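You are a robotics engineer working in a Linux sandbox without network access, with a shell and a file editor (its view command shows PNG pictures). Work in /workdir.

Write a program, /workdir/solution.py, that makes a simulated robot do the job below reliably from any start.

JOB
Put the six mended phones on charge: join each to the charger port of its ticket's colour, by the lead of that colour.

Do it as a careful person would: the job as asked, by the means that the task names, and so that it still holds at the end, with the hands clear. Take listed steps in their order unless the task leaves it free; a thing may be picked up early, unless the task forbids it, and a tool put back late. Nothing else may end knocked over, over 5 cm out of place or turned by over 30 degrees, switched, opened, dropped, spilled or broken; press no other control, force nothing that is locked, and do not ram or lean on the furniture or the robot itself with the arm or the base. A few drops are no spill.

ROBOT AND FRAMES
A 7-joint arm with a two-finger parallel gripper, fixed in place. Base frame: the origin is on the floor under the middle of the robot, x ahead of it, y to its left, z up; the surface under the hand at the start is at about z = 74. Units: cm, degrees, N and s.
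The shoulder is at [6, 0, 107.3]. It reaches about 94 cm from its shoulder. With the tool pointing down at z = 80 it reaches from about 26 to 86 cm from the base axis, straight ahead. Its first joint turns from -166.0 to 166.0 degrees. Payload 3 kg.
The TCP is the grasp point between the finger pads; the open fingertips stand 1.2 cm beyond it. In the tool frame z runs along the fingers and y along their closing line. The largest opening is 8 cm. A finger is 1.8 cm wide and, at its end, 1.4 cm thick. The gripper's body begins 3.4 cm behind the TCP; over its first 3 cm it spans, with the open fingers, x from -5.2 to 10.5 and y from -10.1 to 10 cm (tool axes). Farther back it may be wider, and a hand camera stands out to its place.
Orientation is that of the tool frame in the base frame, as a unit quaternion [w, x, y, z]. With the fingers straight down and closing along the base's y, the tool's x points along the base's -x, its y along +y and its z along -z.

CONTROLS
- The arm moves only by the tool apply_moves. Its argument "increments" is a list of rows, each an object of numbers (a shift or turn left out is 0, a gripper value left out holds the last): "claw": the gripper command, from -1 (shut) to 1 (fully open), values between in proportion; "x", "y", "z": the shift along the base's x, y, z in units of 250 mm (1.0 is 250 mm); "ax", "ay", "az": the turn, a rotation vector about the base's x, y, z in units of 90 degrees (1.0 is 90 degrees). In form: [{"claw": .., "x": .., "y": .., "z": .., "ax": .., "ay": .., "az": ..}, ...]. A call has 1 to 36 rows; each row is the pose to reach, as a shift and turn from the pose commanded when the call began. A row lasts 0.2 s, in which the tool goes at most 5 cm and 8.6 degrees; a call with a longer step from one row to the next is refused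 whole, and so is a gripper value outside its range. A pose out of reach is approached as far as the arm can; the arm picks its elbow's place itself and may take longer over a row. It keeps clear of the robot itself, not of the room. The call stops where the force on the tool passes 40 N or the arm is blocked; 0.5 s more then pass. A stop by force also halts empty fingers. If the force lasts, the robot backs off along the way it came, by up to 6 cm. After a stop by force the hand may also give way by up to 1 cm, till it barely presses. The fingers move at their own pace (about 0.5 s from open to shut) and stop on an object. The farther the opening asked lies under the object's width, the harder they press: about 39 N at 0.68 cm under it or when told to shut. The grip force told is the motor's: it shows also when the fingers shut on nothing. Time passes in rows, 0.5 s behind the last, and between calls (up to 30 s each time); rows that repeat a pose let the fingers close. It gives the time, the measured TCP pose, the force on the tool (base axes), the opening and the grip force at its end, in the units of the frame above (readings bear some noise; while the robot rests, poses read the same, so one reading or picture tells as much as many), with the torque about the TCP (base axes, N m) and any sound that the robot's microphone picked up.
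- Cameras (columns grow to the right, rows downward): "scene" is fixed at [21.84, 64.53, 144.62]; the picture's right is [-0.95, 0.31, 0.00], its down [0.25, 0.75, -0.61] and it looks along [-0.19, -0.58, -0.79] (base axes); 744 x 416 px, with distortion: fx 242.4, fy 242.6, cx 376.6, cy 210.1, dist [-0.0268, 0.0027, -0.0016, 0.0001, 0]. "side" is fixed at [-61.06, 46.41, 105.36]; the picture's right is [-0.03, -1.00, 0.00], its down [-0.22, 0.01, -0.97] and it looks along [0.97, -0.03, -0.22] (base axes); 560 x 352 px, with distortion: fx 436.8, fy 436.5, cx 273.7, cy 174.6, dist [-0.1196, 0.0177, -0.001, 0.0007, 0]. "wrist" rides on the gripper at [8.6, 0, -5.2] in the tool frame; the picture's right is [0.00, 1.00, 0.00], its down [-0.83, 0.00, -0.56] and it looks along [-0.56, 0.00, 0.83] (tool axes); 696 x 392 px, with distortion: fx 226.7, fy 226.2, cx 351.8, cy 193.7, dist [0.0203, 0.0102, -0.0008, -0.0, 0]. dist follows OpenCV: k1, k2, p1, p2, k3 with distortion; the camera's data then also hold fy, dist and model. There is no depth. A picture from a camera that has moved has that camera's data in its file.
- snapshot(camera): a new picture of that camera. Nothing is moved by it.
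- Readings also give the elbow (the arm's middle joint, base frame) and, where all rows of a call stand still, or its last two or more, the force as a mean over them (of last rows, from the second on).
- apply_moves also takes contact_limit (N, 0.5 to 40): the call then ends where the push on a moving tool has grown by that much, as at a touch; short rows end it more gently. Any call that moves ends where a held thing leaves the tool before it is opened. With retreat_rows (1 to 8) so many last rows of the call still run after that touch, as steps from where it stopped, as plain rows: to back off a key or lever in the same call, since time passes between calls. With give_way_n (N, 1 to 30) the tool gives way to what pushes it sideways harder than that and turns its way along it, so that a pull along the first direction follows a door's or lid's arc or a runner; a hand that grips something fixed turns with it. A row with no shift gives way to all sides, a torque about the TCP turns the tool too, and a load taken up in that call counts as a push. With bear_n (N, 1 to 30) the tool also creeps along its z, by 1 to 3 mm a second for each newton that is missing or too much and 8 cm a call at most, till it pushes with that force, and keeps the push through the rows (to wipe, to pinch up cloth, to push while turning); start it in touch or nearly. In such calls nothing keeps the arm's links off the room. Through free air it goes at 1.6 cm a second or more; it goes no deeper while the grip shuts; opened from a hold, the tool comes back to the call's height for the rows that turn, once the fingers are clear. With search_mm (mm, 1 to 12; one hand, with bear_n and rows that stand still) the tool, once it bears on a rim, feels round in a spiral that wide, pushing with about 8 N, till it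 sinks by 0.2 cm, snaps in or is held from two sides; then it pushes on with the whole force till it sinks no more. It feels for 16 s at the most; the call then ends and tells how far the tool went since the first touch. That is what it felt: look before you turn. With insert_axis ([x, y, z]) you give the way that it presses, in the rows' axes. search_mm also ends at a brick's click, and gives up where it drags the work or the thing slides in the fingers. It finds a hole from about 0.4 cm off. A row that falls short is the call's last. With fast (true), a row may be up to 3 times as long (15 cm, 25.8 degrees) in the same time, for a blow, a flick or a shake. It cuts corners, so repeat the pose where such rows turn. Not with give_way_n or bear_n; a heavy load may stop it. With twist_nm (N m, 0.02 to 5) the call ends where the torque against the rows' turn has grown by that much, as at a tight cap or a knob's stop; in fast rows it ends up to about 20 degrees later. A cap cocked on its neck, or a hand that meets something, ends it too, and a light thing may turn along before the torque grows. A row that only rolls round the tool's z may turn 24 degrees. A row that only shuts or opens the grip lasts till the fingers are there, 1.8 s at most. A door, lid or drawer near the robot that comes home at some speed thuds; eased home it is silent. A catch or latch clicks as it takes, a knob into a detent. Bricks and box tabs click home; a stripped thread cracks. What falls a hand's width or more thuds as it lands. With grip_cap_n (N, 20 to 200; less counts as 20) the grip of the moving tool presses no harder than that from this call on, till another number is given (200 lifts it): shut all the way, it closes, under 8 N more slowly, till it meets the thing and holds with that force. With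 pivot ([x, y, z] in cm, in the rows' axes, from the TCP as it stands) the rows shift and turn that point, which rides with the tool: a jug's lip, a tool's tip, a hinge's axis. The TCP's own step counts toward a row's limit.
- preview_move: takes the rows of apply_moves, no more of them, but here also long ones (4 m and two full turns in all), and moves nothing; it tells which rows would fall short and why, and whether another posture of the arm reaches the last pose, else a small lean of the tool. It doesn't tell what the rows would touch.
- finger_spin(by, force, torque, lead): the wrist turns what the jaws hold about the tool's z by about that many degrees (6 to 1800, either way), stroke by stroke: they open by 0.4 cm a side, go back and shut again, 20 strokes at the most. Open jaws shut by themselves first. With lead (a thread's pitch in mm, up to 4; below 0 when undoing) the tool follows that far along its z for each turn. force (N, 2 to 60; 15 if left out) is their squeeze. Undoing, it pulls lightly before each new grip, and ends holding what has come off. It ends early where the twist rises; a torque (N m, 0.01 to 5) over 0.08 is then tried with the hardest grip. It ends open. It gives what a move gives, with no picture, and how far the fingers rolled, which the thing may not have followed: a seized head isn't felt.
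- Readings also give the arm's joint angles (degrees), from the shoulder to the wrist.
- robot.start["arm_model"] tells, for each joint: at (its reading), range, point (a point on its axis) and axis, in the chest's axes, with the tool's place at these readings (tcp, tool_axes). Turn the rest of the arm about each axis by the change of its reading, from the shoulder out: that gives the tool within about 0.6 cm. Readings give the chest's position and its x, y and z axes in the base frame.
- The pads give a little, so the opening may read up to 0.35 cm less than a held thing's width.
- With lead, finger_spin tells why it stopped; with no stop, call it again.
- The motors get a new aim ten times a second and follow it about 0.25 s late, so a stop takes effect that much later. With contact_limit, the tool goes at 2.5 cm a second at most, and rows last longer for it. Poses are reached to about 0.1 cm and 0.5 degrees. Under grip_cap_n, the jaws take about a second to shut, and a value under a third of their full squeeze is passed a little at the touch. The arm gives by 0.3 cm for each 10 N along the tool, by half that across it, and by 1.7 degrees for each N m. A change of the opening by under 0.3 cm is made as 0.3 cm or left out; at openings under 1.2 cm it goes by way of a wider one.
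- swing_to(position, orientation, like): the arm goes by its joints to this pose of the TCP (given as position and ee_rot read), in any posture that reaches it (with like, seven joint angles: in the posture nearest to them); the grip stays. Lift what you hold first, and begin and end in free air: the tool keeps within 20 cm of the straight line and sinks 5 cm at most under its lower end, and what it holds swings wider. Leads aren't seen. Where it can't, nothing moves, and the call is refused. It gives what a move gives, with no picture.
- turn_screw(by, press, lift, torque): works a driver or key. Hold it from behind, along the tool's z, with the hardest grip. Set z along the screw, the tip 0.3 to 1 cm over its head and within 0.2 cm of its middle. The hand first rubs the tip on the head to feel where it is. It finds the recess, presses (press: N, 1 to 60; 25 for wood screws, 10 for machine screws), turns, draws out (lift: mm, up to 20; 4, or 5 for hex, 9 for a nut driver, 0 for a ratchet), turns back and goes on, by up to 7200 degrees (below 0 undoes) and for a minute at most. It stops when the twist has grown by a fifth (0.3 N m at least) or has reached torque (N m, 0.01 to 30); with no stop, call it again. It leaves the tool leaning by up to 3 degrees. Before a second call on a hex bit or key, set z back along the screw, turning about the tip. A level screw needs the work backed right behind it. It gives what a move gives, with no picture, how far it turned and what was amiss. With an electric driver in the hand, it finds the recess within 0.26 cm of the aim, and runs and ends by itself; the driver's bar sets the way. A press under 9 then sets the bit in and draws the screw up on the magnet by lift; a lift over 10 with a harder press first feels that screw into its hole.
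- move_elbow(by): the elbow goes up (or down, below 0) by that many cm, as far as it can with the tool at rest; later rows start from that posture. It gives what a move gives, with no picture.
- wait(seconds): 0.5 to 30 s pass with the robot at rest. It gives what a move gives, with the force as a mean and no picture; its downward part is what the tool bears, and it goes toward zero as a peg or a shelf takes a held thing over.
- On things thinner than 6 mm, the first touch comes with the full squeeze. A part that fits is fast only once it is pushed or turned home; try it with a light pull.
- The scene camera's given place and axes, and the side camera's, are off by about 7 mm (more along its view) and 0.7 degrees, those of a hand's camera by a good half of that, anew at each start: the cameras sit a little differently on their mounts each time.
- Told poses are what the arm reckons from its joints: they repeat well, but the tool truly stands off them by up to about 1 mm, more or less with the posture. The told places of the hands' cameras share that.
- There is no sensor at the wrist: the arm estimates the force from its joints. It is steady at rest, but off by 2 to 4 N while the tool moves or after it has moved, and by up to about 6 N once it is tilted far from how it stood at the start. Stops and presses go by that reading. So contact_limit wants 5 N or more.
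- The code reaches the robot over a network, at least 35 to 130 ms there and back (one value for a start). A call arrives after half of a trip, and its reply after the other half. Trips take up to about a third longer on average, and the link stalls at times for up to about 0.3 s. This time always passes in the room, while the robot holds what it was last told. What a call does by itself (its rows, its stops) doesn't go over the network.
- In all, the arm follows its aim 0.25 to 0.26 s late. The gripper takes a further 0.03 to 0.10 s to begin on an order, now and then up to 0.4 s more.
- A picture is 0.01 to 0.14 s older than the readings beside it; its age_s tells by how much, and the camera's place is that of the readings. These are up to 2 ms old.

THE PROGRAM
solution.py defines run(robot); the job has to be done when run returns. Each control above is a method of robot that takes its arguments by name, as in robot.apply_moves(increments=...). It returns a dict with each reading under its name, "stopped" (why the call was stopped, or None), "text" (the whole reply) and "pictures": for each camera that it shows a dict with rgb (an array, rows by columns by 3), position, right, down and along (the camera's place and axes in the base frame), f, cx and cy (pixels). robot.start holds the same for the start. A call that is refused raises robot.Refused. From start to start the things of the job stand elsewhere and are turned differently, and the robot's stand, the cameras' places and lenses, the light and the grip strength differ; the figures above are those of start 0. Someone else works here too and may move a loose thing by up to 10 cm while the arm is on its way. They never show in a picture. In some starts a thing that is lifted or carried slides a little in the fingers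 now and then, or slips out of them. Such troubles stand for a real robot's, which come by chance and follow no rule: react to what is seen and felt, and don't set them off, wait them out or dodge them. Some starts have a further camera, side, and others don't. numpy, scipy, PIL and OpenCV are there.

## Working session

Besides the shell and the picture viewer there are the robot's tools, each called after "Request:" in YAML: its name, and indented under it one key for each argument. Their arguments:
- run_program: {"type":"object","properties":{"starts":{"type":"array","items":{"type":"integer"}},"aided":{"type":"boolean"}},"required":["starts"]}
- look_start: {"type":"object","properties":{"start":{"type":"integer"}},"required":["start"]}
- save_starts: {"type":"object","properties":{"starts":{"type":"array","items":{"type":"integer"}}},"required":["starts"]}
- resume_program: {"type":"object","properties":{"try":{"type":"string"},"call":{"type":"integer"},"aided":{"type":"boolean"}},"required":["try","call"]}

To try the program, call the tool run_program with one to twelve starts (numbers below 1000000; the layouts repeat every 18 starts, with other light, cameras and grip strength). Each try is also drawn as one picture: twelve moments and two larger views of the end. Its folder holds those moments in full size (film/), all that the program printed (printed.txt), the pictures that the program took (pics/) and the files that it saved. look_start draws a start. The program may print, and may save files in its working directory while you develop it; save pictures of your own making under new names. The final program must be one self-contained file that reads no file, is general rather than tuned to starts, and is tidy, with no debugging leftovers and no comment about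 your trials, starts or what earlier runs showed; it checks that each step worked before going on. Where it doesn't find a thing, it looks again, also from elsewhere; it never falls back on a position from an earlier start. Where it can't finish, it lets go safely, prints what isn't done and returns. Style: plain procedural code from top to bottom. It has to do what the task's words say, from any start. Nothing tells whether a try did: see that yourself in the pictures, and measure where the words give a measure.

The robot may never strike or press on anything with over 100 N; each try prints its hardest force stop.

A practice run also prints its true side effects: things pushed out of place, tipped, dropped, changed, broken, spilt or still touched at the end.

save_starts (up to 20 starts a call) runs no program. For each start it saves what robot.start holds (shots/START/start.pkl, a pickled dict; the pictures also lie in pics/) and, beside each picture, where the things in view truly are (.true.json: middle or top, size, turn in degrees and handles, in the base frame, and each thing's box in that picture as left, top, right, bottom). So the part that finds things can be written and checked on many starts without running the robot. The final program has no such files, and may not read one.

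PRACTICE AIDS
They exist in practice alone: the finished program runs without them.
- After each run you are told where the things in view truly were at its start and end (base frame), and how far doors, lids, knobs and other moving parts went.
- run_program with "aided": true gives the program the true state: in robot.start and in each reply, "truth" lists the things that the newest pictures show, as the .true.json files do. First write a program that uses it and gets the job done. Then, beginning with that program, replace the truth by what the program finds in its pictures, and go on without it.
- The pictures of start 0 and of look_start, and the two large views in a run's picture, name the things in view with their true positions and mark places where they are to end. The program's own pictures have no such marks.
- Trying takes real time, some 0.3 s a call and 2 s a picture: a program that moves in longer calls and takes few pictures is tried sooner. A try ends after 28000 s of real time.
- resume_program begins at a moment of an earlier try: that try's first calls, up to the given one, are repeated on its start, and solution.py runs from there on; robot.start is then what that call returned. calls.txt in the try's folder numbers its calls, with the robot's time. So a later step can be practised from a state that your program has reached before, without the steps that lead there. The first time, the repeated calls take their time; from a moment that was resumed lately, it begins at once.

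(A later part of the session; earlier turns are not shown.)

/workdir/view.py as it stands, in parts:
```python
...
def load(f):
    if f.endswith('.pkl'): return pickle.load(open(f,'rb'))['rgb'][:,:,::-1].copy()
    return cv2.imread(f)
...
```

```bash
cd /workdir && cat src/p6.py src/p5.py src/dev.py
```

```text
# ---------------------------------------------------------------- laying a lead out

def map_leads(parts):
    """For each colour, the points of the bench that its lead covers and the unbroken piece that each lies on."""
    low, high = np.min([part[1] for part in parts], 0), np.max([part[2] for part in parts], 0)
    points = grid(np.arange(max(low[0], state["edge"] + 0.2), high[0], CELL), np.arange(low[1], high[1], CELL), 0.2)
    label = np.full(points.shape[:2], UNSEEN)
    for view, low, high in parts:
        span = (points[0, :, 1] >= low[1]) & (points[0, :, 1] < high[1])
        seen = labels_at(dict(view, label=view["faint"]), points[:, span])
        label[:, span] = np.where(label[:, span] == UNSEEN, seen, label[:, span])
    leads = []
    for colour in range(len(COLOURS)):
        _, pieces, stats, _ = cv2.connectedComponentsWithStats(np.uint8(label == colour))
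        own = (pieces > 0) & (stats[pieces, 4] * CELL ** 2 > 0.4)
        leads.append(dict(colour=colour, cells=points[own], pieces=pieces[own]))
    return leads


def gaps(points, cells):
    """How far each of the points lies from the nearest of the cells."""
    return cKDTree(np.vstack([cells, [0.0, 0.0, 100.0]])).query(points)[0]


def measure_lead(lead, plugs):
    """Add to a lead its loose plugs and, for each cell, how far along the cable that lies from the middle."""
    lead["ends"] = [plug for plug in plugs if plug["colour"] == lead["colour"]]
    nodes = np.unique(np.round(lead["cells"] / 0.3), axis=0) * 0.3
    ends = [plug["pose"][:3, 3] for plug in lead["ends"]] or [nodes[nodes[:, 0].argmax()]]
    steps, tree = np.linalg.norm(nodes[:, None] - nodes, axis=2), cKDTree(nodes)
    run = dijkstra(np.where(steps < 1.0, steps, 1.3 * steps * (steps < 4.0)), indices=tree.query(ends)[1], min_only=True)
    lead["off"] = np.abs(run - HALF_LEAD).clip(0, HALF_LEAD)[tree.query(lead["cells"])[1]]
    lead["front"] = np.mean(ends, 0)
    lead["middle"] = lead["cells"][lead["off"].argmin()]
    lead["overhangs"] = lead["middle"][0] < state["edge"] + 1.0 and lead["off"].min() > 2.0


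def cable_spots(cells):
    """Level poses along the cable that covers these cells."""
    spots, left = [], cells
    while len(left):
        near = cells[np.linalg.norm(cells - left[0], axis=1) < 0.8]
        _, extent, axes = np.linalg.svd(near - near.mean(0), full_matrices=False)
        if len(near) > 12 and extent[0] > 2.5 * extent[1]:
            spots.append(pose([*near.mean(0)[:2], 0], np.degrees(np.arctan2(axes[0, 1], axes[0, 0]))))
        left = left[np.linalg.norm(left - left[0], axis=1) > 0.45]
    return spots


def plan_pinch(colour, level, views, plugs):
    """A grasp on a cable; it costs more where the cable is off the bench or may hide another strand under it."""
    taken, foreign = obstacles(colour, views, level, plugs, top=1.2)
    plan = plan_grasp(level, taken, foreign, CABLE_WIDTH + 0.2, [0.0], [])
    hidden = min(area(foreign, -2.6, 0.0, -0.7, 0.7), area(foreign, 0.0, 2.6, -0.7, 0.7))
    between = [apply(level, grid(np.linspace(-0.6, 0.6, 7), np.array([side]), z)) for z in (0.2, 0.5) for side in (-0.1, 0.1)]
    shown = max(min(np.mean(labels_at(view, points) == colour) for view in views) for points in between)
    return dict(plan, cost=plan["cost"] + 60.0 * hidden + 8.0 * (1.0 - shown))


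def choose_pinch(lead, views, y, plugs):
    """The best pinch near a lead's middle, with the pose in which to lay that spot down at y."""
    colour, tree, plans = lead["colour"], cKDTree(lead["cells"]), []
    for spot in cable_spots(map_leads([(views[1], lead["middle"] - 8, lead["middle"] + 8)])[colour]["cells"]):
        distance, nearest = tree.query(spot[:3, 3])
        off = lead["off"][nearest]
        for level in (spot, spot @ pose(yaw=180)):
            turn = -90.0 * np.sign(np.cross(level[:3, 3] - lead["cells"].mean(0), level[:3, 0])[2])
            laid = pose([state["edge"] + 3.0 - 0.6 * max(off - 2.0, 0.0), y, 0], turn)
            if distance < 1.0 and off < lead["off"].min() + 7.0 and wrist_allows(level):
                plan = plan_pinch(colour, level, views, plugs)
                plan["cost"] += 0.5 * (off - lead["off"].min()) + 0.002 * abs(wrist_turn(level) - wrist_turn(aim()))
                plans.append(dict(plan, cost=plan["cost"] + 1.0 * (not wrist_allows(laid)), off=off, laid=facing(laid)))
    return next((plan for plan in sorted(plans, key=lambda it: it["cost"])[:24]
                 if plan["cost"] < 8.0 and grasp_pose(plan, PINCH_LEANS, [0]) is not None), None)


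def hang_and_lay(laid, length):
    """Lift the pinched lead till it hangs free, then lower it on an arc, plugs first, to end with the hand at laid."""
    start = aim()
    y, yaw = max(start[1, 3], state["wall"] + 12.0), angles(start)[0]
    lift = [pose([max(start[0, 3], -25.0), y, length], yaw), pose([-19.0, y, length + 6.0], yaw)]
    if not move(*map(reachable, lift), step=1.0, rest=0, contact_limit=8):
        if state["reading"]["grip_width"] > 0.1:
            move(pose([0, 0, 0.5]) @ start, step=1.0, contact_limit=12)
        return False
    arc = [pose([(length - 1.0) * (1 - np.sin(angle)), 0, 0.2 + length * np.cos(angle)]) @ laid
           for angle in np.radians(np.arange(10, 91, 10))]
    over = [pose([-19.0, laid[1, 3], length + 6.0], angles(laid)[0]), pose([0, 0, 3.0]) @ arc[0]]
    return move(*map(reachable, over), step=1.6, rest=3) and move(*map(reachable, arc), step=1.3)


def lay_out(lead, y, plugs):
    """Lift a lead by its middle, out of the others, and lay it straight at y; tell whether it now lies there.

    A lead whose middle hangs far over the bench's edge is only drawn onto the bench.
    """
    middle, ahead = lead["middle"], (lead["front"] - lead["middle"]) * [1, 1, 0]
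    across = np.degrees(np.arctan2(ahead[1], ahead[0])) + (-90 if middle[1] < -30 else 90)
    views = look_twice(facing(pose([*middle[:2], 0], across)))
    plan = choose_pinch(lead, views, y, plugs)
    if plan is None:
        log('  no pinch', middle.round(1))
        return False
    log('  pinch', middle[:2].round(1), round(lead["off"].min(), 1), 'spot', plan["level"][:2, 3].round(1), angles(plan["level"])[0].round(), 'off', round(plan["off"], 1), 'c', round(plan["cost"], 1), 'DRAG' if lead["overhangs"] and plan["off"] > 5.0 else angles(plan["laid"])[0].round())
    dump('obst', *obstacles(lead["colour"], views, plan["level"], plugs, top=1.2), plan)
    done = False
    if 0.1 < close_on(plan, PINCH_LEANS, [0]) < 0.45:
        state["misses"].pop()
        if lead["overhangs"] and plan["off"] > 5.0:
            ahead *= np.clip(-6.0 - lead["front"][0], 3.0, plan["off"] + 2.0) / np.linalg.norm(ahead)
            move(pose(ahead + [0, 0, 0.3]) @ aim(), step=0.8, contact_limit=8)
        else:
            done = hang_and_lay(plan["laid"], HALF_LEAD + 1.4 + 0.9 * plan["off"])
    let_go(1.0)
    return done


# ---------------------------------------------------------------- the job

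def forget_pulled_plugs(survey):
    """Count a plug as loose again where the pictures show its socket empty."""
    for plug in seated_plugs():
        top = grid(np.linspace(-0.8, 0.8, 9), np.linspace(-0.4, 0.4, 5), PLUGS[plug["kind"]]["height"] / 2)
        seen = np.array([labels_at(view, apply(plug["pose"], top)) for view, _, _ in survey])
        if np.sum(seen == plug["colour"]) < np.sum(seen == BARE):
            log('  PULLED', name(plug), np.sum(seen == plug["colour"]), np.sum(seen == BARE))
            state["home"].remove((plug["colour"], plug["kind"]))


def ends_home(colour):
    return sum((colour, kind) in state["home"] for kind in PLUGS)


def laying_place(colour, others):
    """The y, best beyond the last phone on its side, at which a lead's plugs would lie clear, and how badly it fits."""
    ys = np.sign(state["phones"][colour][1]) * np.arange(10.0, 36.1, 0.5)
    ys = ys[ys > state["wall"] + 11.0]
    room = np.min([gaps(grid(np.arange(-13.0, -5.0), ys + side, 0.2), others).min(0) for side in (-4.5, 4.5)], 0)
    cost = 2.0 * np.maximum(4.0 - room, 0.0) + 0.3 * np.abs(np.abs(ys) - 32.0)
    return ys[cost.argmin()], cost.min()


def lies_ready(lead, others):
    """Whether a lead lies by itself, out on the side of its phone."""
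    outward = max(plug["pose"][1, 3] * np.sign(state["phones"][lead["colour"]][1]) for plug in lead["ends"])
    return 26.0 < outward < 38.0 and gaps(lead["cells"], others).min() > 1.0


def harm(first, second):
    """What speaks against joining one loose lead before another."""
    touching = gaps(first["cells"], second["cells"]) < 0.5
    breaks = sum(gaps(second["cells"], first["cells"][first["pieces"] == piece]) < 1.2 for piece in set(first["pieces"]))
    covered = touching & (gaps(first["cells"], second["cells"][breaks > 1]) < 0.6)
    off = first["off"] - first["off"].min()
    cost = 8.0 * (1.0 - off[covered].min(initial=12.0) / 12.0) ** 2 + 0.5 * (4.0 - off[touching].min(initial=4.0))
    cost += 5.0 * (second["overhangs"] and touching.any()) + laying_place(first["colour"], second["cells"])[1]
    own, other = (state["phones"][lead["colour"]][1] for lead in (first, second))
    return cost + 6.0 * (own * other > 0 and abs(own) > max(abs(other), 28.0)) + 0.01 * abs(own)


def next_lead(leads):
    """Finish a begun lead, else begin the order of leads that does the least harm; one that keeps failing waits."""
    loose = [lead for lead in leads if not ends_home(lead["colour"])]
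    harms = {(i, j): harm(loose[i], loose[j]) for i, j in itertools.permutations(range(len(loose)), 2)}
    totals = [(sum(harms[pair] for pair in itertools.combinations(order, 2)), order[0])
              for order in itertools.permutations(range(len(loose))) if order]
    costs = {lead["colour"]: min(total for total, first in totals if first == i) - min(totals)[0]
             + 3.0 * state["lays"][lead["colour"]] - 30.0 * (lead["colour"] in state["on_top"]) for i, lead in enumerate(loose)}
    for lead in leads:
        if ends_home(lead["colour"]) and lead["ends"]:
            costs[lead["colour"]] = 20.0 * (len(state["tries"].get(name(lead["ends"][0]), [])) - 5)
    log('  costs', {COLOURS[c][0]: round(float(v), 1) for c, v in costs.items()})
    return min((lead for lead in leads if lead["colour"] in costs), key=lambda it: costs[it["colour"]], default=None)


def attend_to(plug, plugs, survey):
    """One go at a plug: draw it out if it is hemmed in, else take it and plug it in or lay it down better."""
    state["tries"].setdefault(name(plug), []).append(plug["pose"])
    views = inspect(plug)
    if not views:
        return
    plan = plan_plug_grasp(plug, views, plugs)
    if plan["cost"] > 6.0 and drag_out(plug, plugs, plan["cost"] - 2.0):
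        return
    held = take(plug, plan)
    if held is None:
        return
    if held[0, 0] > 0 and abs(angles(held)[2]) < 20 and plug_in(plug, held):
        state["home"].add((plug["colour"], plug["kind"]))
    else:
        put_down(plug, held, survey)


def join_leads():
    """Survey the bench and do the next step, till every phone is joined or the goes are used up."""
    blind = 0
    for turn in range(MOST_GOES):
        survey = survey_bench(4.0 * blind)
        forget_pulled_plugs(survey)
        dump('survey', survey, [])
        if len(state["home"]) == 2 * len(state["phones"]) or blind > 2:
            return
        if turn == 0:
            state["edge"] = find_edge(survey)
        plugs, leads = loose_plugs(survey), map_leads(survey)
        dump('survey', survey, plugs)
        seen = [lead for lead in leads if len(lead["cells"]) and lead["colour"] in state["phones"] and ends_home(lead["colour"]) < 2]
        for lead in seen:
            measure_lead(lead, plugs)
            state["wall"] = min(state["wall"], lead["cells"][:, 1].min() - 0.3)
        lead = next_lead(seen)
        blind = blind + 1 if lead is None else 0
        if lead is None:
            continue
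        colour, others = lead["colour"], np.vstack([other["cells"] for other in leads if other is not lead])
        laid = colour in state["on_top"] or state["lays"][colour] % 5 > 2
        if lead["ends"] and (ends_home(colour) or laid or len(lead["ends"]) == 2 and lies_ready(lead, others)):
            plug = min(lead["ends"], key=lambda it: abs(it["pose"][1, 3]) + 10 * len(state["tries"].get(name(it), [])))
            log(turn, name(plug), 'of', len(plugs), plug["pose"][:3, 3].round(1), angles(plug["pose"]).round(), 't', state["reading"]["time_s"])
            state["lays"][colour] += colour not in state["on_top"]
            state["on_top"] = state["on_top"][1:]
            attend_to(plug, [other for other in plugs if other is not plug], survey)
        else:
            y = laying_place(colour, others)[0]
            log(turn, 'LAY', COLOURS[colour], y, round(laying_place(colour, others)[1], 1), 't', state["reading"]["time_s"])
            state["lays"][colour] += 1
            state["on_top"] = [colour] * 2 if lay_out(lead, y, plugs) else []


def run(robot):
    state.update(robot=robot, reading=robot.start, frame=pose([0, 0, BENCH_Z]), aim_in_base=hand_in_base(robot.start),
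                 home=set(), tries={}, misses=[], mistaken=[[] for _ in COLOURS], on_top=[], lays=[0] * len(COLOURS),
                 wall=-45.5)
    state["told_mount"] = np.linalg.inv(hand_in_base(robot.start)) @ told_camera(robot.start["pictures"]["wrist"])
    state["mount"] = state["told_mount"]
    if not survey_rack():
        print("Not done: the charger was not found.")
        return
    join_leads()
    print('home', len(state["home"]), 't', state["reading"]["time_s"])




import pickle
LOGF=[]
def log(*a):
    LOGF.append(' '.join(str(x) for x in a)); open('log.txt','w').write('\n'.join(LOGF)+'\n')
NUM=[0]
_look=look
def look():
    rb=state['robot']; picture=rb.snapshot(camera='wrist')['pictures']['wrist']
    view=digest(picture); view["hand_in_base"]=told_camera(picture)@np.linalg.inv(state["told_mount"]); state["aim_in_base"]=view["hand_in_base"]
    view['rgb']=picture['rgb']; NUM[0]+=1; view['n']=NUM[0]
    cv2.imwrite(f'w{NUM[0]:03d}.png',picture['rgb'][:,:,::-1])
    pickle.dump(dict(picture={k:v for k,v in picture.items() if k!='rgb'},state={k:v for k,v in state.items() if k in('frame','mount','told_mount','ports','phones','home','tries','misses','mistaken','edge','wall')},grip=state['reading']['grip_width']),open(f'w{NUM[0]:03d}.pkl','wb'))
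    if LOGF: LOGF[-1]+=f' [w{NUM[0]}]'
    return view
def dump(what,*a):
    if what=='survey':
        xs,ys=np.arange(-38,3,0.1),np.arange(-48,48,0.1); im=np.zeros((len(xs),len(ys),3),np.uint8)
        for view,lo,hi in a[0]:
            px=project(view,grid(xs,ys,0.3)).astype(np.float32); m=((ys>lo[1]+3)|(lo[1]<-44))&((ys<hi[1]-3)|(hi[1]>44))
            im[:,m]=cv2.remap(view['rgb'],px[...,0],px[...,1],cv2.INTER_LINEAR)[:,m,::-1]
        for p in a[1]:
            q=apply(p['pose'],[[0,0,0],[3,0,0]]); q=((q[:,1::-1]-[-48,-38])*10).round().astype(int)
            cv2.line(im,tuple(q[0].tolist()),tuple(q[1].tolist()),(0,0,0) if p['kind']=='wide' else (255,255,255),1)
        cv2.imwrite(f's{NUM[0]:03d}.png',im)
    if what=='obst':
        t,f,p=a; im=np.full(t.shape+(3,),255,np.uint8); im[t>0]=(120,120,120); im[f>0]=(0,0,255); im=cv2.resize(im,None,fx=3,fy=3,interpolation=0)
        for x,s,o,c in((p['entry'],p['side'],p['gap'],(255,0,0)),(p['hold'],0,p['opening'],(0,160,0))):
            for k in(-1,1): cv2.rectangle(im,(int((s+k*o/2+4.55)*30),int((x-.9+7.05)*30)),(int((s+k*(o/2+1.42)+4.55)*30),int((x+.9+7.05)*30)),c,1)
        cv2.imwrite(f'o{NUM[0]:03d}.png',im)
```

```bash
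cd /workdir && cat src/p2.py src/p3.py; cat lg.py; ls; ls tries 2>/dev/null | tail -20
```

```text
# ---------------------------------------------------------------- charger and phones

def port_y(index):
    return (index - 2.5) * PORT_PITCH


def label_corners(index):
    """The corners of a port's two colour labels, the one on top and the one over the socket."""
    top, front = TOP_LABEL, FRONT_LABEL
    return np.vstack([
        rectangle([top["x"], port_y(index), top["z"]], [top["length"], 0, 0], [0, top["width"], 0]),
        rectangle([0, port_y(index), front["z"]], [0, 0, front["height"]], [0, front["width"], 0])])


def ticket_corners(x, y, yaw):
    """The corners of the ticket of a phone whose socket is at x, y."""
    corners = rectangle([TICKET["x"], 0, TICKET["z"]], [TICKET["length"], 0, 0], [0, TICKET["width"], 0])
    return apply(pose([x, y, 0], yaw), corners)


def find_charger(view):
    """Look for six labels of different colours in a row on a dark box; give its pose and their colours."""
    blobs = []
    for colour in range(len(COLOURS)):
        mask = cv2.morphologyEx((view["label"] == colour).astype(np.uint8), cv2.MORPH_CLOSE, np.ones((3, 3)))
        _, _, stats, middles = cv2.connectedComponentsWithStats(mask)
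        blobs += [(colour, stat[4], *on_plane(view, middle, TOP_LABEL["z"])[0])
                  for stat, middle in zip(stats[1:], middles[1:]) if stat[4] >= 15]
    blobs = np.array(blobs).reshape(-1, 5)
    robot_place = np.linalg.inv(state["frame"])[:3, 3]
    best, best_size = None, 0.0
    for right, left in itertools.permutations(blobs[:, 2:], 2):
        if not 0.85 < np.linalg.norm(left - right) / (5 * PORT_PITCH) < 1.15:
            continue
        middle = (left + right) / 2
        charger = pose([middle[0], middle[1], 0], np.degrees(np.arctan2(right[0] - left[0], left[1] - right[1])))
        charger = charger @ pose([-TOP_LABEL["x"], 0, 0])
        gaps = np.linalg.norm(np.linspace(right, left, 6)[:, None] - blobs[:, 2:], axis=2)
        row = blobs[gaps.argmin(1)]
        if (middle - robot_place) @ charger[:3, 0] < 0 or gaps.min(1).max() > 1.0 or len(set(row[:, 0])) < 6:
            continue
        lid = apply(charger, grid(np.array([4.2, 4.8]), np.linspace(-8, 8, 17), TOP_LABEL["z"]))
        if np.median(sample(view["grey"], project(view, lid), 1.0)) < 0.5 and row[:, 1].sum() > best_size:
            best, best_size = (charger, row[:, 0].astype(int).tolist()), row[:, 1].sum()
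    return best


def find_tickets(views):
    """The rough place along the rack of the ticket of each colour."""
    xs, ys = np.arange(0.0, 9.0, 0.1), np.arange(-45.0, 45.0, 0.1)
    size = (round(TICKET["width"] * 10), round(TICKET["length"] * 10))
    charger = list(itertools.product([-0.5, 5.0], [-3.2 * PORT_PITCH, 3.2 * PORT_PITCH], [3.0, 5.0]))
    labels = []
    for view in views:
        label = view["label"].copy()
        cv2.fillConvexPoly(label, cv2.convexHull(project(view, charger).astype(np.int32)), -1)
        labels.append(sample(label, project(view, grid(xs, ys, TICKET["z"])), -1, smooth=False))
    tickets = {}
    for colour in range(len(COLOURS)):
        cover = np.max([cv2.blur(np.float32(label == colour), size, borderType=cv2.BORDER_CONSTANT)
                        for label in labels], 0)
        i, j = np.unravel_index(cover.argmax(), cover.shape)
        if cover[i, j] > 0.22:
            tickets[colour] = [xs[i] - TICKET["x"], ys[j], 0.0]
    return tickets


def calibrate(views, tickets):
    """Fit the camera's mount, the work frame and the phones to the labels and tickets."""
    phones = sorted(tickets)
    labels = np.vstack([label_corners(index) for index in range(6)])
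    channels = list(np.repeat(state["ports"], 2)) + phones
    shapes = [(np.arange(4) + 4 * i, channel, True) for i, channel in enumerate(channels)]

    def model(values, view):
        rack = np.vstack([labels] + [ticket_corners(*phone) for phone in values[9:].reshape(-1, 3)])
        rack = apply(pose([values[6], values[7], 0], values[8]), rack)
        return project(view, rack, camera_of(view) @ pose(values[:3], *values[3:6]))

    start = np.concatenate([np.zeros(9)] + [tickets[colour] for colour in phones])
    spread = [0.5] * 3 + [0.7] * 3 + [1.0, 1.0, 2.0] + [0.5, 0.5, 0.5] * len(phones)
    values, support = fit(model, shapes, views, start, spread, [9, 7, 5, 3, 2, 2])
    state["mount"] = state["mount"] @ pose(values[:3], *values[3:6])
    state["frame"] = state["frame"] @ pose([values[6], values[7], 0], values[8])
    state["phones"] = dict(zip(phones, values[9:].reshape(-1, 3)))
    return support


def search_for_charger():
    """Turn the hand's camera about, from the start's place and then from higher up, till it shows the charger."""
    here = hand()[:3, 3]
    bearing = np.degrees(np.arctan2(here[1], here[0]))
    for height, turn in itertools.product([26.0, 36.0], [-15, -50, 20, 55, -85]):
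        place = here * min(1.0, 44.0 / np.hypot(here[0], here[1]))
        move(pose([place[0], place[1], height], bearing + turn), opening=8.0)
        found = find_charger(look())
        if found:
            return found
    return None


def survey_rack():
    """Find the charger and the phones and set the work frame on them."""
    found = search_for_charger()
    if not found:
        return False
    state["frame"] = state["frame"] @ found[0]
    move(pose([-7, 0, 16], 0, 12))
    views = [look()]
    found = find_charger(views[0]) or (np.eye(4), found[1])
    state["frame"] = state["frame"] @ found[0]
    state["ports"] = found[1]
    for place, yaw, pitch in [([-8, -22, 14], 0, 5), ([-3, 0, 7], -50, 0), ([-3, 0, 7], 50, 0), ([-8, 22, 14], 0, 5)]:
        move(pose(place, yaw, pitch), rest=2)
        views.append(look())
    support = calibrate(views, find_tickets(views))
    log('support', support.round(2), state["mount"][:3, 3].round(2), np.array(list(state["phones"].values()))[:, 1].round(2))
    return True


def socket_pose(colour, kind):
    """The pose of a plug of this kind when it is home in its socket."""
    x, y, yaw = (0.0, port_y(state["ports"].index(colour)), 0.0) if kind == "wide" else state["phones"][colour]
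    return pose([x, y, PLUGS[kind]["socket_z"]], yaw) @ pose([-PLUGS[kind]["length"] / 2, 0, 0])


def sight_socket(colour, kind, view):
    """The socket's pose as this view shows it, by the labels or the ticket over it."""
    if kind == "wide":
        corners, channels = np.vstack([label_corners(index) for index in range(6)]), np.repeat(state["ports"], 2)
    else:
        corners, channels = ticket_corners(*state["phones"][colour]), [colour]
    shapes = [(np.arange(4) + 4 * i, channel, True) for i, channel in enumerate(channels)]
    shift, support = fit(lambda values, seen: project(seen, corners + values), shapes, [view],
                         np.zeros(3), [0.1, 0.15, 0.03], [5, 3, 2])
    log('  socket', shift.round(2), support.round(2))
    return pose(shift * (support[0] > 0.3)) @ socket_pose(colour, kind)


# ---------------------------------------------------------------- plugs

def prism(back, front, width, height, chamfer):
    section = [(width / 2, height / 2 - chamfer), (width / 2 - chamfer, height / 2)]
    return np.array([(x, y * side, z * level) for x in (back, front) for y, z in section
                     for side in (-1, 1) for level in (-1, 1)])


def plug_corners(kind):
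    """Sixteen corners of a plug's body, then sixteen of the sleeve behind it."""
    size = PLUGS[kind]
    back = -size["length"] / 2
    return np.vstack([prism(back, -back, size["width"], size["height"], 0.09),
                      prism(back - RELIEF_LENGTH, back, RELIEF_WIDTH, RELIEF_WIDTH, 0.145)])


def plug_parts(kind, margin=0.0):
    """The corners of a plug's body, of its sleeve and of the start of its cable."""
    corners = plug_corners(kind)
    back = corners[:, 0].min()
    parts = [corners[:16], corners[16:], prism(back - 0.5, back, CABLE_WIDTH, CABLE_WIDTH, 0.1)]
    return [part + margin * np.sign(part - part.mean(0)) for part in parts]


def without(view, plugs, margin):
    """The view with these plugs blotted out."""
    label = view["label"].copy()
    for plug in plugs:
        for part in plug_parts(plug["kind"], margin):
            pixels = project(view, apply(plug["pose"], part)).round().astype(np.int32)
            cv2.fillConvexPoly(label, cv2.convexHull(pixels), UNSEEN)
    return dict(view, label=label)


def seated_plugs():
    return [dict(colour=colour, kind=kind, pose=socket_pose(colour, kind)) for colour, kind in sorted(state["home"])]


def labels_at(view, points):
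    """The colour that the view shows at each point, or BARE, or UNSEEN."""
    label = view["label"].astype(np.float32)
    label[FINGER_ROW:] = UNSEEN
    seen = sample(label, project(view, points), UNSEEN, smooth=False)
    eye, x, z = camera_of(view)[:3, 3], points[..., 0], points[..., 2]
    behind_rack = (eye[0] > 0) & (z * (eye[0] - x) - x * (eye[2] - z) < RACK_HEIGHT * (eye[0] - x))
    seen[(x > 0) | behind_rack] = UNSEEN
    return seen


def plug_template(kind, placed, eye, centre):
    """The cells round centre that a plug so placed covers as seen from eye, and the cells beside them."""
    inside = np.zeros((81, 81), np.uint8)
    for part in plug_parts(kind):
        points = apply(placed, part)
        points = eye + (points - eye) * ((centre[2] - eye[2]) / (points[:, 2] - eye[2]))[:, None]
        cells = ((points - centre)[:, 1::-1] / CELL + 40) * 16
        cv2.fillConvexPoly(inside, cv2.convexHull(cells.round().astype(np.int32)), 1, shift=4)
    inside = inside.astype(np.float32)
    inside = (inside + cv2.erode(inside, np.ones((3, 3)))) / 2
    return inside, cv2.dilate(inside, np.ones((9, 9))) - inside


def match_plugs(view, colour, low, high):
    """For each thick blob of a colour between the corners low and high: the best pose of each kind of plug on it."""
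    xs, ys = np.arange(low[0] - 5, high[0] + 5, CELL), np.arange(low[1] - 5, high[1] + 5, CELL)
    label = labels_at(without(view, [it for it in seated_plugs() if it["colour"] == colour], 0.25), grid(xs, ys, 0.4))
    own, bare = np.float32(label == colour), np.float32(label == BARE)
    thick = cv2.GaussianBlur(own, (0, 0), 4.0) - 0.7 * cv2.blur(own, (61, 61))
    inner, eye, blobs = thick[50:-50, 50:-50], camera_of(view)[:3, 3], []
    while len(blobs) < 5 and inner.max() > 0.42:
        i, j = np.add(np.unravel_index(inner.argmax(), inner.shape), 50)
        cv2.circle(thick, (int(j), int(i)), 13, 0.0, -1)
        centre, patch = np.array([xs[i], ys[j], 0.4]), np.s_[i - 50:i + 51, j - 50:j + 51]
        doubt = 0.15 * sum(np.linalg.norm(place - centre[:2]) < 1.5 for place in state["mistaken"][colour])
        best = {}
        for kind, roll, yaw in itertools.product(PLUGS, (0, 90), range(0, 360, 10)):
            placed = pose([xs[i], ys[j], PLUGS[kind]["width" if roll else "height"] / 2], yaw, 0, roll)
            inside, beside = plug_template(kind, placed, eye, centre)
            score = (cv2.matchTemplate(own[patch], inside - 0.5 * beside, cv2.TM_CCORR)
                     - cv2.matchTemplate(bare[patch], inside, cv2.TM_CCORR)) / inside.sum() - 0.08 * bool(roll)
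            if kind not in best or score.max() > best[kind]["score"]:
                placed[:2, 3] += np.subtract(np.unravel_index(score.argmax(), score.shape), 10) * CELL
                best[kind] = dict(colour=colour, kind=kind, pose=placed, score=score.max(), doubt=doubt)
        blobs.append(best)
    return blobs


def assign_plugs(blobs, kinds):
    """Choose a different blob for each of the kinds so that they fit best; leave out those that fit badly."""
    options = [[None] + [blob[kind] for blob in blobs if blob[kind]["score"] > 0.3] for kind in kinds]
    best, best_score = [], 0.0
    for choice in itertools.product(*options):
        chosen = [plug for plug in choice if plug]
        apart = len(chosen) < 2 or np.linalg.norm((chosen[0]["pose"] - chosen[1]["pose"])[:2, 3]) > 1.2
        score = sum(max(plug["score"] - plug["doubt"], 0.01) for plug in chosen)
        if apart and score > best_score:
            best, best_score = chosen, score
    return best


def fit_plug(colour, kind, placed, views, spread, reaches):
    """Shift and turn a plug's pose, along and about its own axes, onto its outline in the views."""
    corners = plug_corners(kind)
    shapes = [(np.arange(16), colour, True), (np.arange(16, 32), colour, True)]

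    def model(values, view):
        return project(view, apply(placed @ pose(values[:3], *values[3:]), corners))

    values, support = fit(model, shapes, views, np.zeros(6), spread, reaches)
    return placed @ pose(values[:3], *values[3:]), support


import sys,re
for run in sys.argv[1:]:
    print('==',run); cur=''
    for l in open(f'runs/{run}/log.txt'):
        l=l.rstrip(); w=re.findall(r'\[w(\d+)\]',l); l=re.sub(r' \[w\d+\]','',l); l=re.sub(r'\s+',' ',l).replace('[ ','[').replace(' ]',']').replace('. ',' ').replace('.]',']')
        t=l.split()
        if t[0].isdigit():
            if cur: print(cur[:420])
            cur=re.sub(r' plug of',' /',l.split(' t ')[0]).replace('wide ','W').replace('slim ','S')+(f' w{w[0]}' if w else '')
        elif t[0]=='inspect':
            g=re.findall(r'\[([^\]]*)\]',l); z=float(g[0].split()[2]); a=[float(x) for x in g[1].split()]; s=min(float(x) for x in g[2].split())
            if z>0.55 or abs(a[1])>6 or abs(a[2])>10 or s<0.6: cur+=f' |I z{z} p{a[1]:.0f} r{a[2]:.0f} s{s}'
        elif t[0]=='plan':
            d=eval(l[l.index('{'):l.index('}')+1])
            if d['cost']>0.8: cur+=f" |P{d['cost']} e{d['entry']} h{d['hold']}"
            if 'way -1' in l: cur+=' REV'
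        elif t[0]=='grip':
            g=float(t[1])
            if not(abs(g-1.52)<.04 or abs(g-1.14)<.04 or 0.14<g<0.25): cur+=f' |G{g}'
        elif t[0]=='held':
            g=re.findall(r'\[([^\]]*)\]',l); A=[float(x) for x in (g[0]+' '+g[1]).split()]; B=[float(x) for x in (g[2]+' '+g[3]).split()]; d=[b-a for a,b in zip(A,B)]
            if abs(d[0])>.2 or abs(d[2])>.1 or abs(d[4])>4 or abs(d[5])>5 or float(g[4])<.5 or float(t[-2])>0.02: cur+=f' |H dx{d[0]:.2f} dz{d[2]:.2f} p{d[4]:.0f} r{d[5]:.0f} s{g[4]} c{t[-2]} g{t[-1]} w{w[0] if w else ""}'
        elif t[0]=='push':
            f=max(int(x) for x in re.findall(r':\[(-?\d+),',l)); last=re.findall(r':(-?[\d.]+):\[',l)[-1]
            cur+=f" |{'OK' if t[1]=='True' else 'FAIL'} {f}N gap{last}"
        elif t[0]=='STOP': cur+=' |STOP'+('' if 'as much as' in l else '!'+' '.join(t[4:11]))+re.findall(r'\[[^\]]*\]',l)[-3]
        elif t[0]=='drag' and t[1]=='plans': cur+=' |DP'+l[l.index('['):].replace(', ',' ')
        elif t[0]=='socket': pass
        elif t[0] in('support','costs'): pass
        else: cur+=' |'+l.strip()[:70]
    print(cur[:420])
all18.py
ba0.py
ba1.py
ba2.py
ba3.py
ba4.py
c1.py
dl.py
ex0.py
lg.py
lib0.py
m1.py
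mk.sh
ms.py
mv0.py
old
ord.py
pics
pv.py
rect.py
runs
shots
solution.py
src
stack.py
start0
t1.py
t2.py
tc.py
td.py
v
view.py
zoom.py
```

```bash
cd /workdir && ls runs | tail; ls runs/015* | head -30; ls runs/015*9* | grep -v -E '^[wso][0-9]' ; head -c 2500 runs/015*9*/calls.txt
```

```text
011_start17
012_start3
013_start3
014_start0
014_start3
015_start0
015_start15
015_start9
016_start9
017_start9
runs/015_start0:
calls.txt
film
film.png
log.txt
o014.png
o022.png
o030.png
o037.png
o045.png
o053.png
o060.png
o068.png
o076.png
o083.png
o091.png
o099.png
o106.png
o114.png
o122.png
o129.png
o137.png
pics
printed.txt
s012.png
s020.png
s028.png
s035.png
s043.png
s051.png
calls.txt
film
film.png
log.txt
pics
printed.txt
solution.py
1 2.6 s apply_moves
2 2.7 s snapshot
3 4.4 s apply_moves
4 4.5 s snapshot
5 6.8 s apply_moves
6 6.9 s snapshot
7 10.4 s apply_moves
8 10.5 s snapshot
9 15.8 s apply_moves
10 15.9 s snapshot
11 19.4 s apply_moves
12 19.5 s snapshot
13 20.2 s preview_move
14 25.7 s apply_moves
15 25.8 s snapshot
16 25.9 s preview_move
17 28.2 s apply_moves
18 28.3 s snapshot
19 28.5 s preview_move
20 30.4 s apply_moves
21 30.5 s snapshot
22 30.7 s preview_move
23 32.7 s apply_moves
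24 32.8 s snapshot
25 33.0 s preview_move
26 35.0 s apply_moves
27 35.1 s snapshot
28 44.8 s preview_move
29 49.6 s apply_moves
30 49.7 s snapshot
31 49.9 s preview_move
32 53.1 s apply_moves
33 53.2 s snapshot
34 54.6 s preview_move
35 54.7 s preview_move
36 56.2 s apply_moves
37 58.4 s apply_moves
38 59.8 s apply_moves
39 61.6 s apply_moves
40 66.7 s apply_moves
41 67.1 s snapshot
42 67.3 s preview_move
43 69.1 s apply_moves
44 70.9 s apply_moves
45 72.1 s apply_moves
46 73.1 s apply_moves
47 74.1 s apply_moves
48 75.1 s apply_moves
49 76.0 s apply_moves
50 77.0 s apply_moves
51 78.0 s apply_moves
52 79.2 s apply_moves
53 81.0 s apply_moves
54 82.8 s apply_moves
55 83.8 s apply_moves
56 83.9 s preview_move
57 89.7 s apply_moves
58 89.8 s snapshot
59 90.0 s preview_move
60 92.2 s apply_moves
61 92.2 s snapshot
62 92.4 s preview_move
63 94.4 s apply_moves
64 94.5 s snapshot
65 94.7 s preview_move
66 96.7 s apply_moves
67 96.8 s snapshot
68 97.0 s preview_move
69 99.0 s apply_moves
70 99.0 s snapshot
71 107.2 s preview_move
72 111.6 s apply_moves
73 111.7 s snapshot
74 111.9 s preview_move
75 115.0 s apply_moves
76 115.2 s snapshot
77 115.9 s preview_move
78 116.0 s preview_move
79 117.4 s apply_moves
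80 119.6 s apply_moves
81 121.0 s apply_moves
82 122.8 s apply_moves
83 139.1 s apply_moves
84 139.2 s snapshot
85 139.4 s preview_move
86 141.1 s apply_moves
87 142.7 s apply_moves
88 143.9 s apply_moves
89 144.9 s apply_moves
90 145.9 s apply_moves
91 146.9 s apply_moves
92 147.9 s apply_moves
93 148.9 s apply_moves
94 149.8 s apply_moves
95 150.8 s apply_moves
96 151.8 s apply_moves
97 153.0 s apply_moves
98 154.2 s apply_moves
99 156.0 s apply_moves
100 157.0 s apply_moves
101 157.1 s preview_move
102 162.9 s apply_moves
103 163.0 s snapshot
104 163.2 s preview_move
105 165.4 s apply_moves
106 165.4 s snapshot
107 165.7 s preview_move
108 167.7 s apply_moves
109 167.7 s snapshot
110 167.9 s preview_move
111 169.9 s apply_moves
112 170.0 s snapshot
113 170.2 s preview_move
114 172.2 s apply_moves
1
```

```bash
cd /workdir && python - <<'E'
import pickle
s=pickle.load(open('shots/0/start.pkl','rb'))
print(s.keys())
import pprint; pprint.pprint(s['arm_model'])
print(s['text'])
for i in range(18):
    try:
        s=pickle.load(open(f'shots/{i}/start.pkl','rb')); print(i,s['position'],s['joint angles'],s['elbow'])
    except Exception as e: print(i,e)
E
```

```text
dict_keys(['stopped', 'text', 'time_s', 'position', 'ee_rot', 'contact_force', 'torque', 'grip_width', 'grasp_force', 'joint angles', 'elbow', 'chest position', 'chest axes', 'pictures', 'arm_model'])
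{'at': [68.26, -11.94, 17.96, 139.84, 4.67, 51.62, 82.96],
 'axis': [[0.0, 0.0, 1.0],
          [-0.9289, 0.3704, 0.0],
          [-0.0766, -0.1921, 0.9784],
          [-0.9954, 0.0721, -0.0638],
          [0.0961, 0.7781, -0.6208],
          [-0.9924, 0.1227, 0.0001],
          [-0.0001, 0.0001, -1.0]],
 'point': [[6.0, 0.0, 0.0],
           [6.0, 0.0, 0.0],
           [3.58, -6.07, 30.92],
           [4.06, 2.0, 32.54],
           [7.71, 37.03, 15.15],
           [7.71, 37.03, 15.15],
           [8.79, 45.76, 4.45]],
 'range': [[-164.0, 164.0],
           [-99.0, 99.0],
           [-164.0, 164.0],
           [6.0, 174.0],
           [-164.0, 164.0],
           [-33.0, 179.0],
           [-209.0, 119.0]],
 'slides': [False, False, False, False, False, False, False],
 'tcp': [8.79, 45.76, -5.55],
 'tool_axes': [[-1.0, 0.0002, 0.0001],
               [0.0002, 1.0, 0.0001],
               [-0.0001, 0.0001, -1.0]]}
time_s: 0.0
position: [8.79, 45.76, 101.75]
ee_rot: [0.0, 0.0, 1.0, 0.0]
contact_force: [0.0, 0.0, 0.0]
torque: [0.0, 0.0, 0.0]
grip_width: 8.0
grasp_force: 0.1
joint angles: [68.3, -11.9, 18.0, 139.8, 4.7, 51.6, 83.0]
elbow: [4.09, 1.98, 139.8]
chest position: [0.01, 0.0, 107.29]
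chest axes: [[1.0, 0.0, 0.0], [0.0, 1.0, 0.0], [0.0, 0.0, 1.0]]
0 [8.79, 45.76, 101.75] [68.3, -11.9, 18.0, 139.8, 4.7, 51.6, 83.0] [4.09, 1.98, 139.8]
1 [40.28, 38.86, 101.67] [48.0, -1.4, 0.6, 128.7, 0.0, 52.7, 48.5] [11.0, 5.59, 139.1]
2 [16.71, 50.71, 109.69] [77.4, -6.1, 0.7, 121.7, 0.1, 64.4, 78.0] [7.0, 4.78, 139.61]
3 [0.65, 43.83, 102.32] [51.4, -20.7, 44.4, 142.0, 17.6, 54.3, 83.4] [-2.0, -0.8, 138.9]
4 [35.06, 39.44, 107.14] [53.2, -9.7, 0.4, 129.6, 0.1, 60.1, 53.6] [7.61, 2.3, 139.8]
5 [32.09, 39.42, 108.3] [56.2, -13.4, 0.3, 131.7, 0.1, 61.7, 56.4] [6.39, 0.6, 140.01]
6 [15.16, 45.0, 105.7] [78.3, -14.2, 0.2, 136.6, 0.0, 57.6, 78.4] [6.01, 0.2, 140.0]
7 [-2.91, 37.95, 101.34] [71.6, -27.1, 31.5, 151.5, 17.3, 53.4, 89.8] [-0.7, -6.41, 138.59]
8 [39.36, 16.44, 106.86] [24.2, -31.1, 1.8, 149.5, 1.2, 61.7, 25.4] [-2.5, -3.61, 138.59]
9 [32.11, 45.83, 108.42] [58.6, -4.0, 1.7, 121.2, 0.0, 62.8, 60.3] [8.89, 5.31, 139.41]
10 [10.95, 52.91, 101.94] [84.8, 0.5, -0.2, 126.0, 0.0, 53.3, 84.5] [6.79, 8.5, 138.81]
11 [33.73, 36.86, 105.56] [57.6, -13.8, -4.4, 136.3, -1.2, 57.5, 54.0] [6.8, 0.11, 139.91]
12 [38.04, 28.55, 106.6] [40.7, -20.1, 1.0, 140.8, 0.4, 59.3, 41.4] [3.49, -1.91, 139.81]
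13 [33.83, 44.55, 106.11] [57.9, -3.1, 0.2, 123.8, 0.0, 59.3, 57.8] [9.39, 5.51, 139.3]
14 [23.0, 44.55, 110.09] [68.7, -13.4, 0.4, 129.0, 0.1, 64.4, 69.0] [6.21, 0.7, 139.98]
15 [29.87, 40.62, 101.92] [59.1, -9.4, 0.4, 137.4, 0.1, 51.9, 59.5] [7.49, 2.59, 139.81]
16 [37.47, 41.63, 99.62] [52.4, 0.8, 0.5, 129.3, 0.0, 49.8, 52.8] [11.2, 6.91, 138.8]
17 [28.24, 47.04, 101.06] [64.7, -0.6, 0.0, 128.7, 0.0, 51.9, 64.7] [9.41, 7.2, 138.98]
```

```bash
cd /workdir && cat runs/016_start9/printed.txt | cut -c1-600 | head -30; echo; cat runs/017_start9/printed.txt | cut -c1-500 | head -30; cat runs/017_start9/solution.py; python lg.py 015_start9 | grep -v -E '^[0-9]+ [WS][a-z]+ / [0-9]+ \[[^|]*\|OK [0-9]+N gap[-0-9.]+$'
```

```text
time_s: 282.6
position: [34.8, 10.88, 82.29]
ee_rot: [-0.003, 0.923, -0.384, 0.0]
contact_force: [0.6, -0.6, -2.1]
torque: [0.03, 0.12, -0.06]
grip_width: 0.17
grasp_force: 40.8
joint angles: [-84.7, 10.3, 92.6, 169.4, -43.2, 14.7, -84.5]
elbow: [14.71, -4.5, 138.52]
joints allow a turn about the tool's z of: [230.0, 0.0]
chest position: [-0.02, -0.02, 107.28]
chest axes: [[1.0, 0.0, 0.0001], [0.0, 1.0, 0.0002], [-0.0001, -0.0002, 1.0]]
stops so far: 1
stopped in row 30: the arm was blocked (arm near the robot's body); the commanded pose is now the measured one
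[-84.7, 10.3, 92.6, 169.4, -43.2, 14.7, -84.5] [14.71, -4.5, 138.52]
time_s: 283.8
position: [34.78, 10.89, 82.28]
ee_rot: [-0.003, 0.923, -0.384, 0.0]
contact_force: [0.7, -0.1, -1.6]
torque: [-0.13, 0.09, -0.07]
grip_width: 0.17
grasp_force: 41.2
joint angles: [-93.4, 6.1, 105.3, 170.9, -28.4, 11.9, -94.8]
elbow: [13.9, -1.72, 139.02]
out of reach, approached as far as the arm can: row 1
chest position: [-0.01, -0.0, 107.28]
chest axes: [[1.0, 0.0, 0.0], [0.0, 1.0, 0.0], [0.0, 0.0, 1.0]]
stops so far: 1
[-93.4, 6.1, 105.3, 170.9, -28.4, 11.9, -94.8] [13.9, -1.72, 139.02]

time_s: 305.9
position: [-8.34, 69.26, 93.05]
ee_rot: [0.062, 0.898, -0.413, 0.141]
contact_force: [0.0, -0.4, -1.4]
torque: [0.13, 0.28, -0.01]
grip_width: 8.0
grasp_force: 0.0
joint angles: [-51.2, -56.6, 136.8, 62.9, 24.8, 86.4, -39.4]
elbow: [-8.19, 26.7, 119.72]
out of reach, approached as far as the arm can: row 2 (row 2: the arm would meet the robot's body; short by 1.7 cm and 2.0 degrees)
joints allow a turn about the tool's z of: [10.0, -170.0]
chest position: [-0.01, -0.01, 107.28]
chest axes: [[1.0, 0.0, 0.0], [0.0, 1.0, 0.0], [0.0, 0.0, 1.0]]
stops so far: 1
[-51.2, -56.6, 136.8, 62.9, 24.8, 86.4, -39.4] [-8.19, 26.7, 119.72]
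time_s: 307.2
position: [-8.26, 69.27, 93.02]
ee_rot: [0.062, 0.898, -0.412, 0.142]
contact_force: [0.2, 0.1, -1.4]
torque: [0.09, 0.22, 0.12]
grip_width: 8.0
grasp_force: 0.1
joint angles: [-60.2, -51.4, 153.7, 63.7, 11.0, 83.9, -33.5]
elbow: [-5.4, 27.2, 121.2]
out of reach, approached as far as the arm can: row 1
chest position: [0.0, -0.0, 107.28]
chest axes: [[1.0, 0.0, 0.0], [0.0, 1.0, 0.0], [0.0, 0.0, 1.0]]
stops so far: 1
[-60.2, -51.4, 153.7, 63.7, 11.0, 83.9, -33.5] [-5.4, 27.2, 121.2]
def run(robot):
    r=robot.start
    print(r['text'][:700]); print(r['joint angles'], r['elbow'])
    r=robot.move_elbow(by=30)
    print(r['text'][:500]); print(r['joint angles'], r['elbow'])
== 015_start9
2 LAY green 32.0 0.0 w28 |pinch [-33 -26.9] 3.5 spot [-26.7 -26] -174.0 off 9.9 c 6.5 DRAG
3 LAY orange -32.0 0.0 w35 |pinch [-32.7 -17.2] 0.4 spot [-32.4 -17.3] 45.0 off 0.6 c 0.1 90.0 |STOP!30: the arm was blocked (arm near[-29.15 -31.85 7.06]
4 LAY purple -32.5 2.4 |STOP!17.91] [-32.01 16.92 7.5] [-0.3 -0.3 -1.4][-18.53 39.6 17.91] |no pinch [-33 15.8 0.2]
5 LAY orange -34.0 0.6 |STOP!7.8] [-33.43 -36.65 7.5] [-0.5 -2.5 -2.2][-32.89 -36.35 7.8] |no pinch [-33 -39.7 0.2]
6 LAY purple -32.5 2.5 |STOP!17.79] [-32.01 16.92 7.5] [-0.4 -0.4 0.4][-18.47 39.57 17.79] |no pinch [-33 15.8 0.2] |STOP!18.97] [-17 24 19] [-1.1 0.5 0][-17.05 36.15 18.97]
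7 LAY orange -34.0 0.6 |STOP!7.81] [-33.43 -36.65 7.5] [-0.2 -1.2 -1.5][-32.81 -36.33 7.81] |no pinch [-33 -39.7 0.2]
8 LAY yellow 32.0 0.1 |STOP!18.29] [-33.31 10.52 7.5] [-0.8 0.1 0][-17.95 39.99 18.29] |no pinch [-32.6 9.2 0.2]
9 LAY purple -32.5 2.5 w77 |pinch [-33 15.8] 4.0 spot [-32.4 15.8] 171.0 off 4.6 c 0.5 90.0 |STOP!22: the held thing left the tool;[-19.05 -17.99 34.7]
10 Worange / 10 [-21.3 -29.4 0.4] [10 0 0] w84 |I z0.85 p2 r9 s0.87 |G1.57 |OK 12N gap0.19
12 LAY green 32.0 0.0 w100 |pinch [-25.3 -30.1] 1.1 spot [-25.1 -30] 145.0 off 1.1 c 0.5 90.0
15 LAY yellow 32.0 0.0 w123 |pinch [-32.7 8.7] 1.0 spot [-32.3 8.5] 84.0 off 1.4 c 0.3 90.0
17 Wyellow / 5 [-8 34.1 0.4] [-30 0 0] w138 |P1.04 e-1.75 h-0.8 |G1.48 |STOP[-3.35 1.56 2.63] |landed 0.0 [-0.07 0.01 0.32] |STOP[-3.22 1.8 2.66] |landed 0.2 [0.06 0.24 0.35] |OK 9N gap0.02
18 Wpurple / 4 [-19.3 -9.2 0.4] [50 0 0] w146 |P15.32 e-2.75 h-0.2 |DP[27.0 17.2 8.1 3.1 3.5 6.9 10.9 14.2 12.7 10.8 12.4 14.9 15.4 15.2 10.8 6.6 2.8 1.9 2.0 2.0] 13.3 |drag [-27.3 -16.9] [-3 2.7 -0] 8.6 |G0.12
19 Spurple / 4 [-17.8 -14.5 0.3] [40 0 0] w155 |I z0.77 p-1 r-4 s0.89 |P3.62 e-0.3 h-0.3 |OK 8N gap-0.03
20 Wpurple / 3 [-19.3 -7.5 0.4] [70 0 0] w163 |P2.42 e-2.0 h-0.8 |OK 11N gap-0.01
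21 LAY blue -32.0 0.0 w171 |pinch [-28 -13.9] 0.0 spot [-27.9 -13.8] 107.0 off 0.0 c 0.1 90.0
22 Wblue / 2 [-9.9 -29.4 0.4] [20 0 0] w178 |STOP[-2.64 -4.46 2.66] |landed 0.0 [-0.01 0.16 0.49] |STOP[-2.66 -4.32 2.67] |landed 0.2 [-0.04 0.3 0.5] |STOP[-2.57 -4.94 2.71] |landed -0.2 [0.06 -0.32 0.54] |STOP[-2.64 -4.12 2.68] |landed 0.4 [-0.01 0.5 0.51] |STOP[-2.6 -5.11 2.67] |landed -0.4 [0.03 -0.49 0.5] |STOP[-2.59 -5.04 2.66] |FAIL 27N gap0.89 |OK 10N gap-0.03
```

```bash
cd /workdir && grep -n -E ' (282\.6|305\.9) s' runs/015_start9/calls.txt; cat > solution.py <<'E'
import numpy as np
def run(robot):
    r=robot.start
    print(r['joint angles'], r['elbow'], r['position'], r['time_s'])
    p=np.array(r['position']); b=np.degrees(np.arctan2(p[1],p[0]-6))
    r=robot.swing_to(position=list(r['position']), orientation=list(r['ee_rot']), like=[b,-5,0,130,0,55,-40])
    print(r['text'][:700])
    r=robot.apply_moves(increments=[dict(z=0.01)]*2)
    print(r['text'][:700])
E
```

```text
194:194 282.6 s apply_moves
219:219 305.9 s apply_moves
```

Request:
resume_program:
  try: "015_start9"
  call: 219

```text
start 9: the program crashed; ended at 306 s after 1 calls; force stops 0; side effects: none; picture: runs/018_start9/film.png
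truly, at the start (base frame, cm): yellow lead middle [12.0, 41.5, 74.2]; wide yellow plug middle [22.2, 48.6, 74.4], turned -67.0 degrees; slim yellow plug middle [24.2, 43.8, 74.3], turned -67.0 degrees; red lead middle [-7.9, 66.8, 74.2]; wide red plug middle [2.9, 73.0, 74.4], turned -72.0 degrees; slim red plug middle [4.5, 68.0, 74.3], turned -72.0 degrees; green lead middle [30.2, 19.2, 74.4]; wide green plug middle [34.6, 31.3, 74.4], turned -33.0 degrees; slim green plug middle [39.2, 27.3, 74.3], turned -31.0 degrees; purple lead middle [1.2, 48.8, 74.2]; wide purple plug middle [7.8, 59.3, 74.4], turned -44.0 degrees; slim purple plug middle [11.5, 55.6, 74.3], turned -44.0 degrees; orange lead middle [30.8, 16.6, 74.3]; wide orange plug middle [40.9, 23.8, 74.5], turned -59.0 degrees; slim orange plug middle [42.9, 19.0, 74.3], turned -63.0 degrees; blue lead middle [28.9, 31.5, 74.2]
truly, at the end (base frame, cm): yellow lead middle [12.0, 41.5, 74.2]; wide yellow plug middle [22.2, 48.6, 74.4], turned -67.0 degrees; slim yellow plug middle [24.2, 43.8, 74.3], turned -67.0 degrees; red lead middle [13.1, 57.6, 75.3]; wide red plug middle [26.5, 58.7, 76.4], turned -46.0 degrees; slim red plug middle [15.4, 69.9, 76.6], turned -43.0 degrees; green lead middle [35.0, 22.3, 74.3]; wide green plug middle [36.2, 33.5, 74.4], turned -63.0 degrees; slim green plug middle [40.4, 32.8, 74.3], turned 2.0 degrees; purple lead middle [1.3, 48.7, 74.2]; wide purple plug middle [7.8, 59.3, 74.4], turned -44.0 degrees; slim purple plug middle [11.7, 55.6, 74.3], turned -38.0 degrees; orange lead middle [36.3, 8.9, 74.6]; wide orange plug middle [38.5, 18.5, 74.8], turned -37.0 degrees; slim orange plug middle [43.6, 20.8, 74.3], turned -27.0 degrees; blue lead middle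 [28.9, 31.5, 74.2]
[-51.2, -56.6, 136.8, 62.9, 24.8, 86.4, -39.4] [-8.19, 26.7, 119.72] [-8.34, 69.26, 93.05] 305.9
Traceback (most recent call last):
  File "solution.py", line 6, in run
    r=robot.swing_to(position=list(r['position']), orientation=list(r['ee_rot']), like=[b,-5,0,130,0,55,-40])
Refused: it found no way there; nothing moved
```

```bash
cd /workdir && cat > solution.py <<'E'
import numpy as np
def run(robot):
    r=robot.start
    print(r['joint angles'], r['elbow'], r['position'], r['time_s'])
    d=np.array([25,45,99])-np.array(r['position'])
    r=robot.apply_moves(increments=[dict(zip('xyz',map(float,d*(i+1)/12/25))) for i in range(12)])
    print(r['text'][:700])
    p=np.array(r['position']); b=np.degrees(np.arctan2(p[1],p[0]-6))
    for like in ([b,-5,0,130,0,55,0],[b-40,-5,40,130,0,55,0],None):
        try:
            r=robot.swing_to(position=list(r['position']), orientation=list(r['ee_rot']), **({'like':[float(v) for v in like]} if like else {}))
            print(like, r['text'][:700]); break
        except robot.Refused as e: print(like,e)
    r=robot.apply_moves(increments=[dict(z=0.01)]*2)
    print(r['text'][:700])
E
```

```text
(no output)
```

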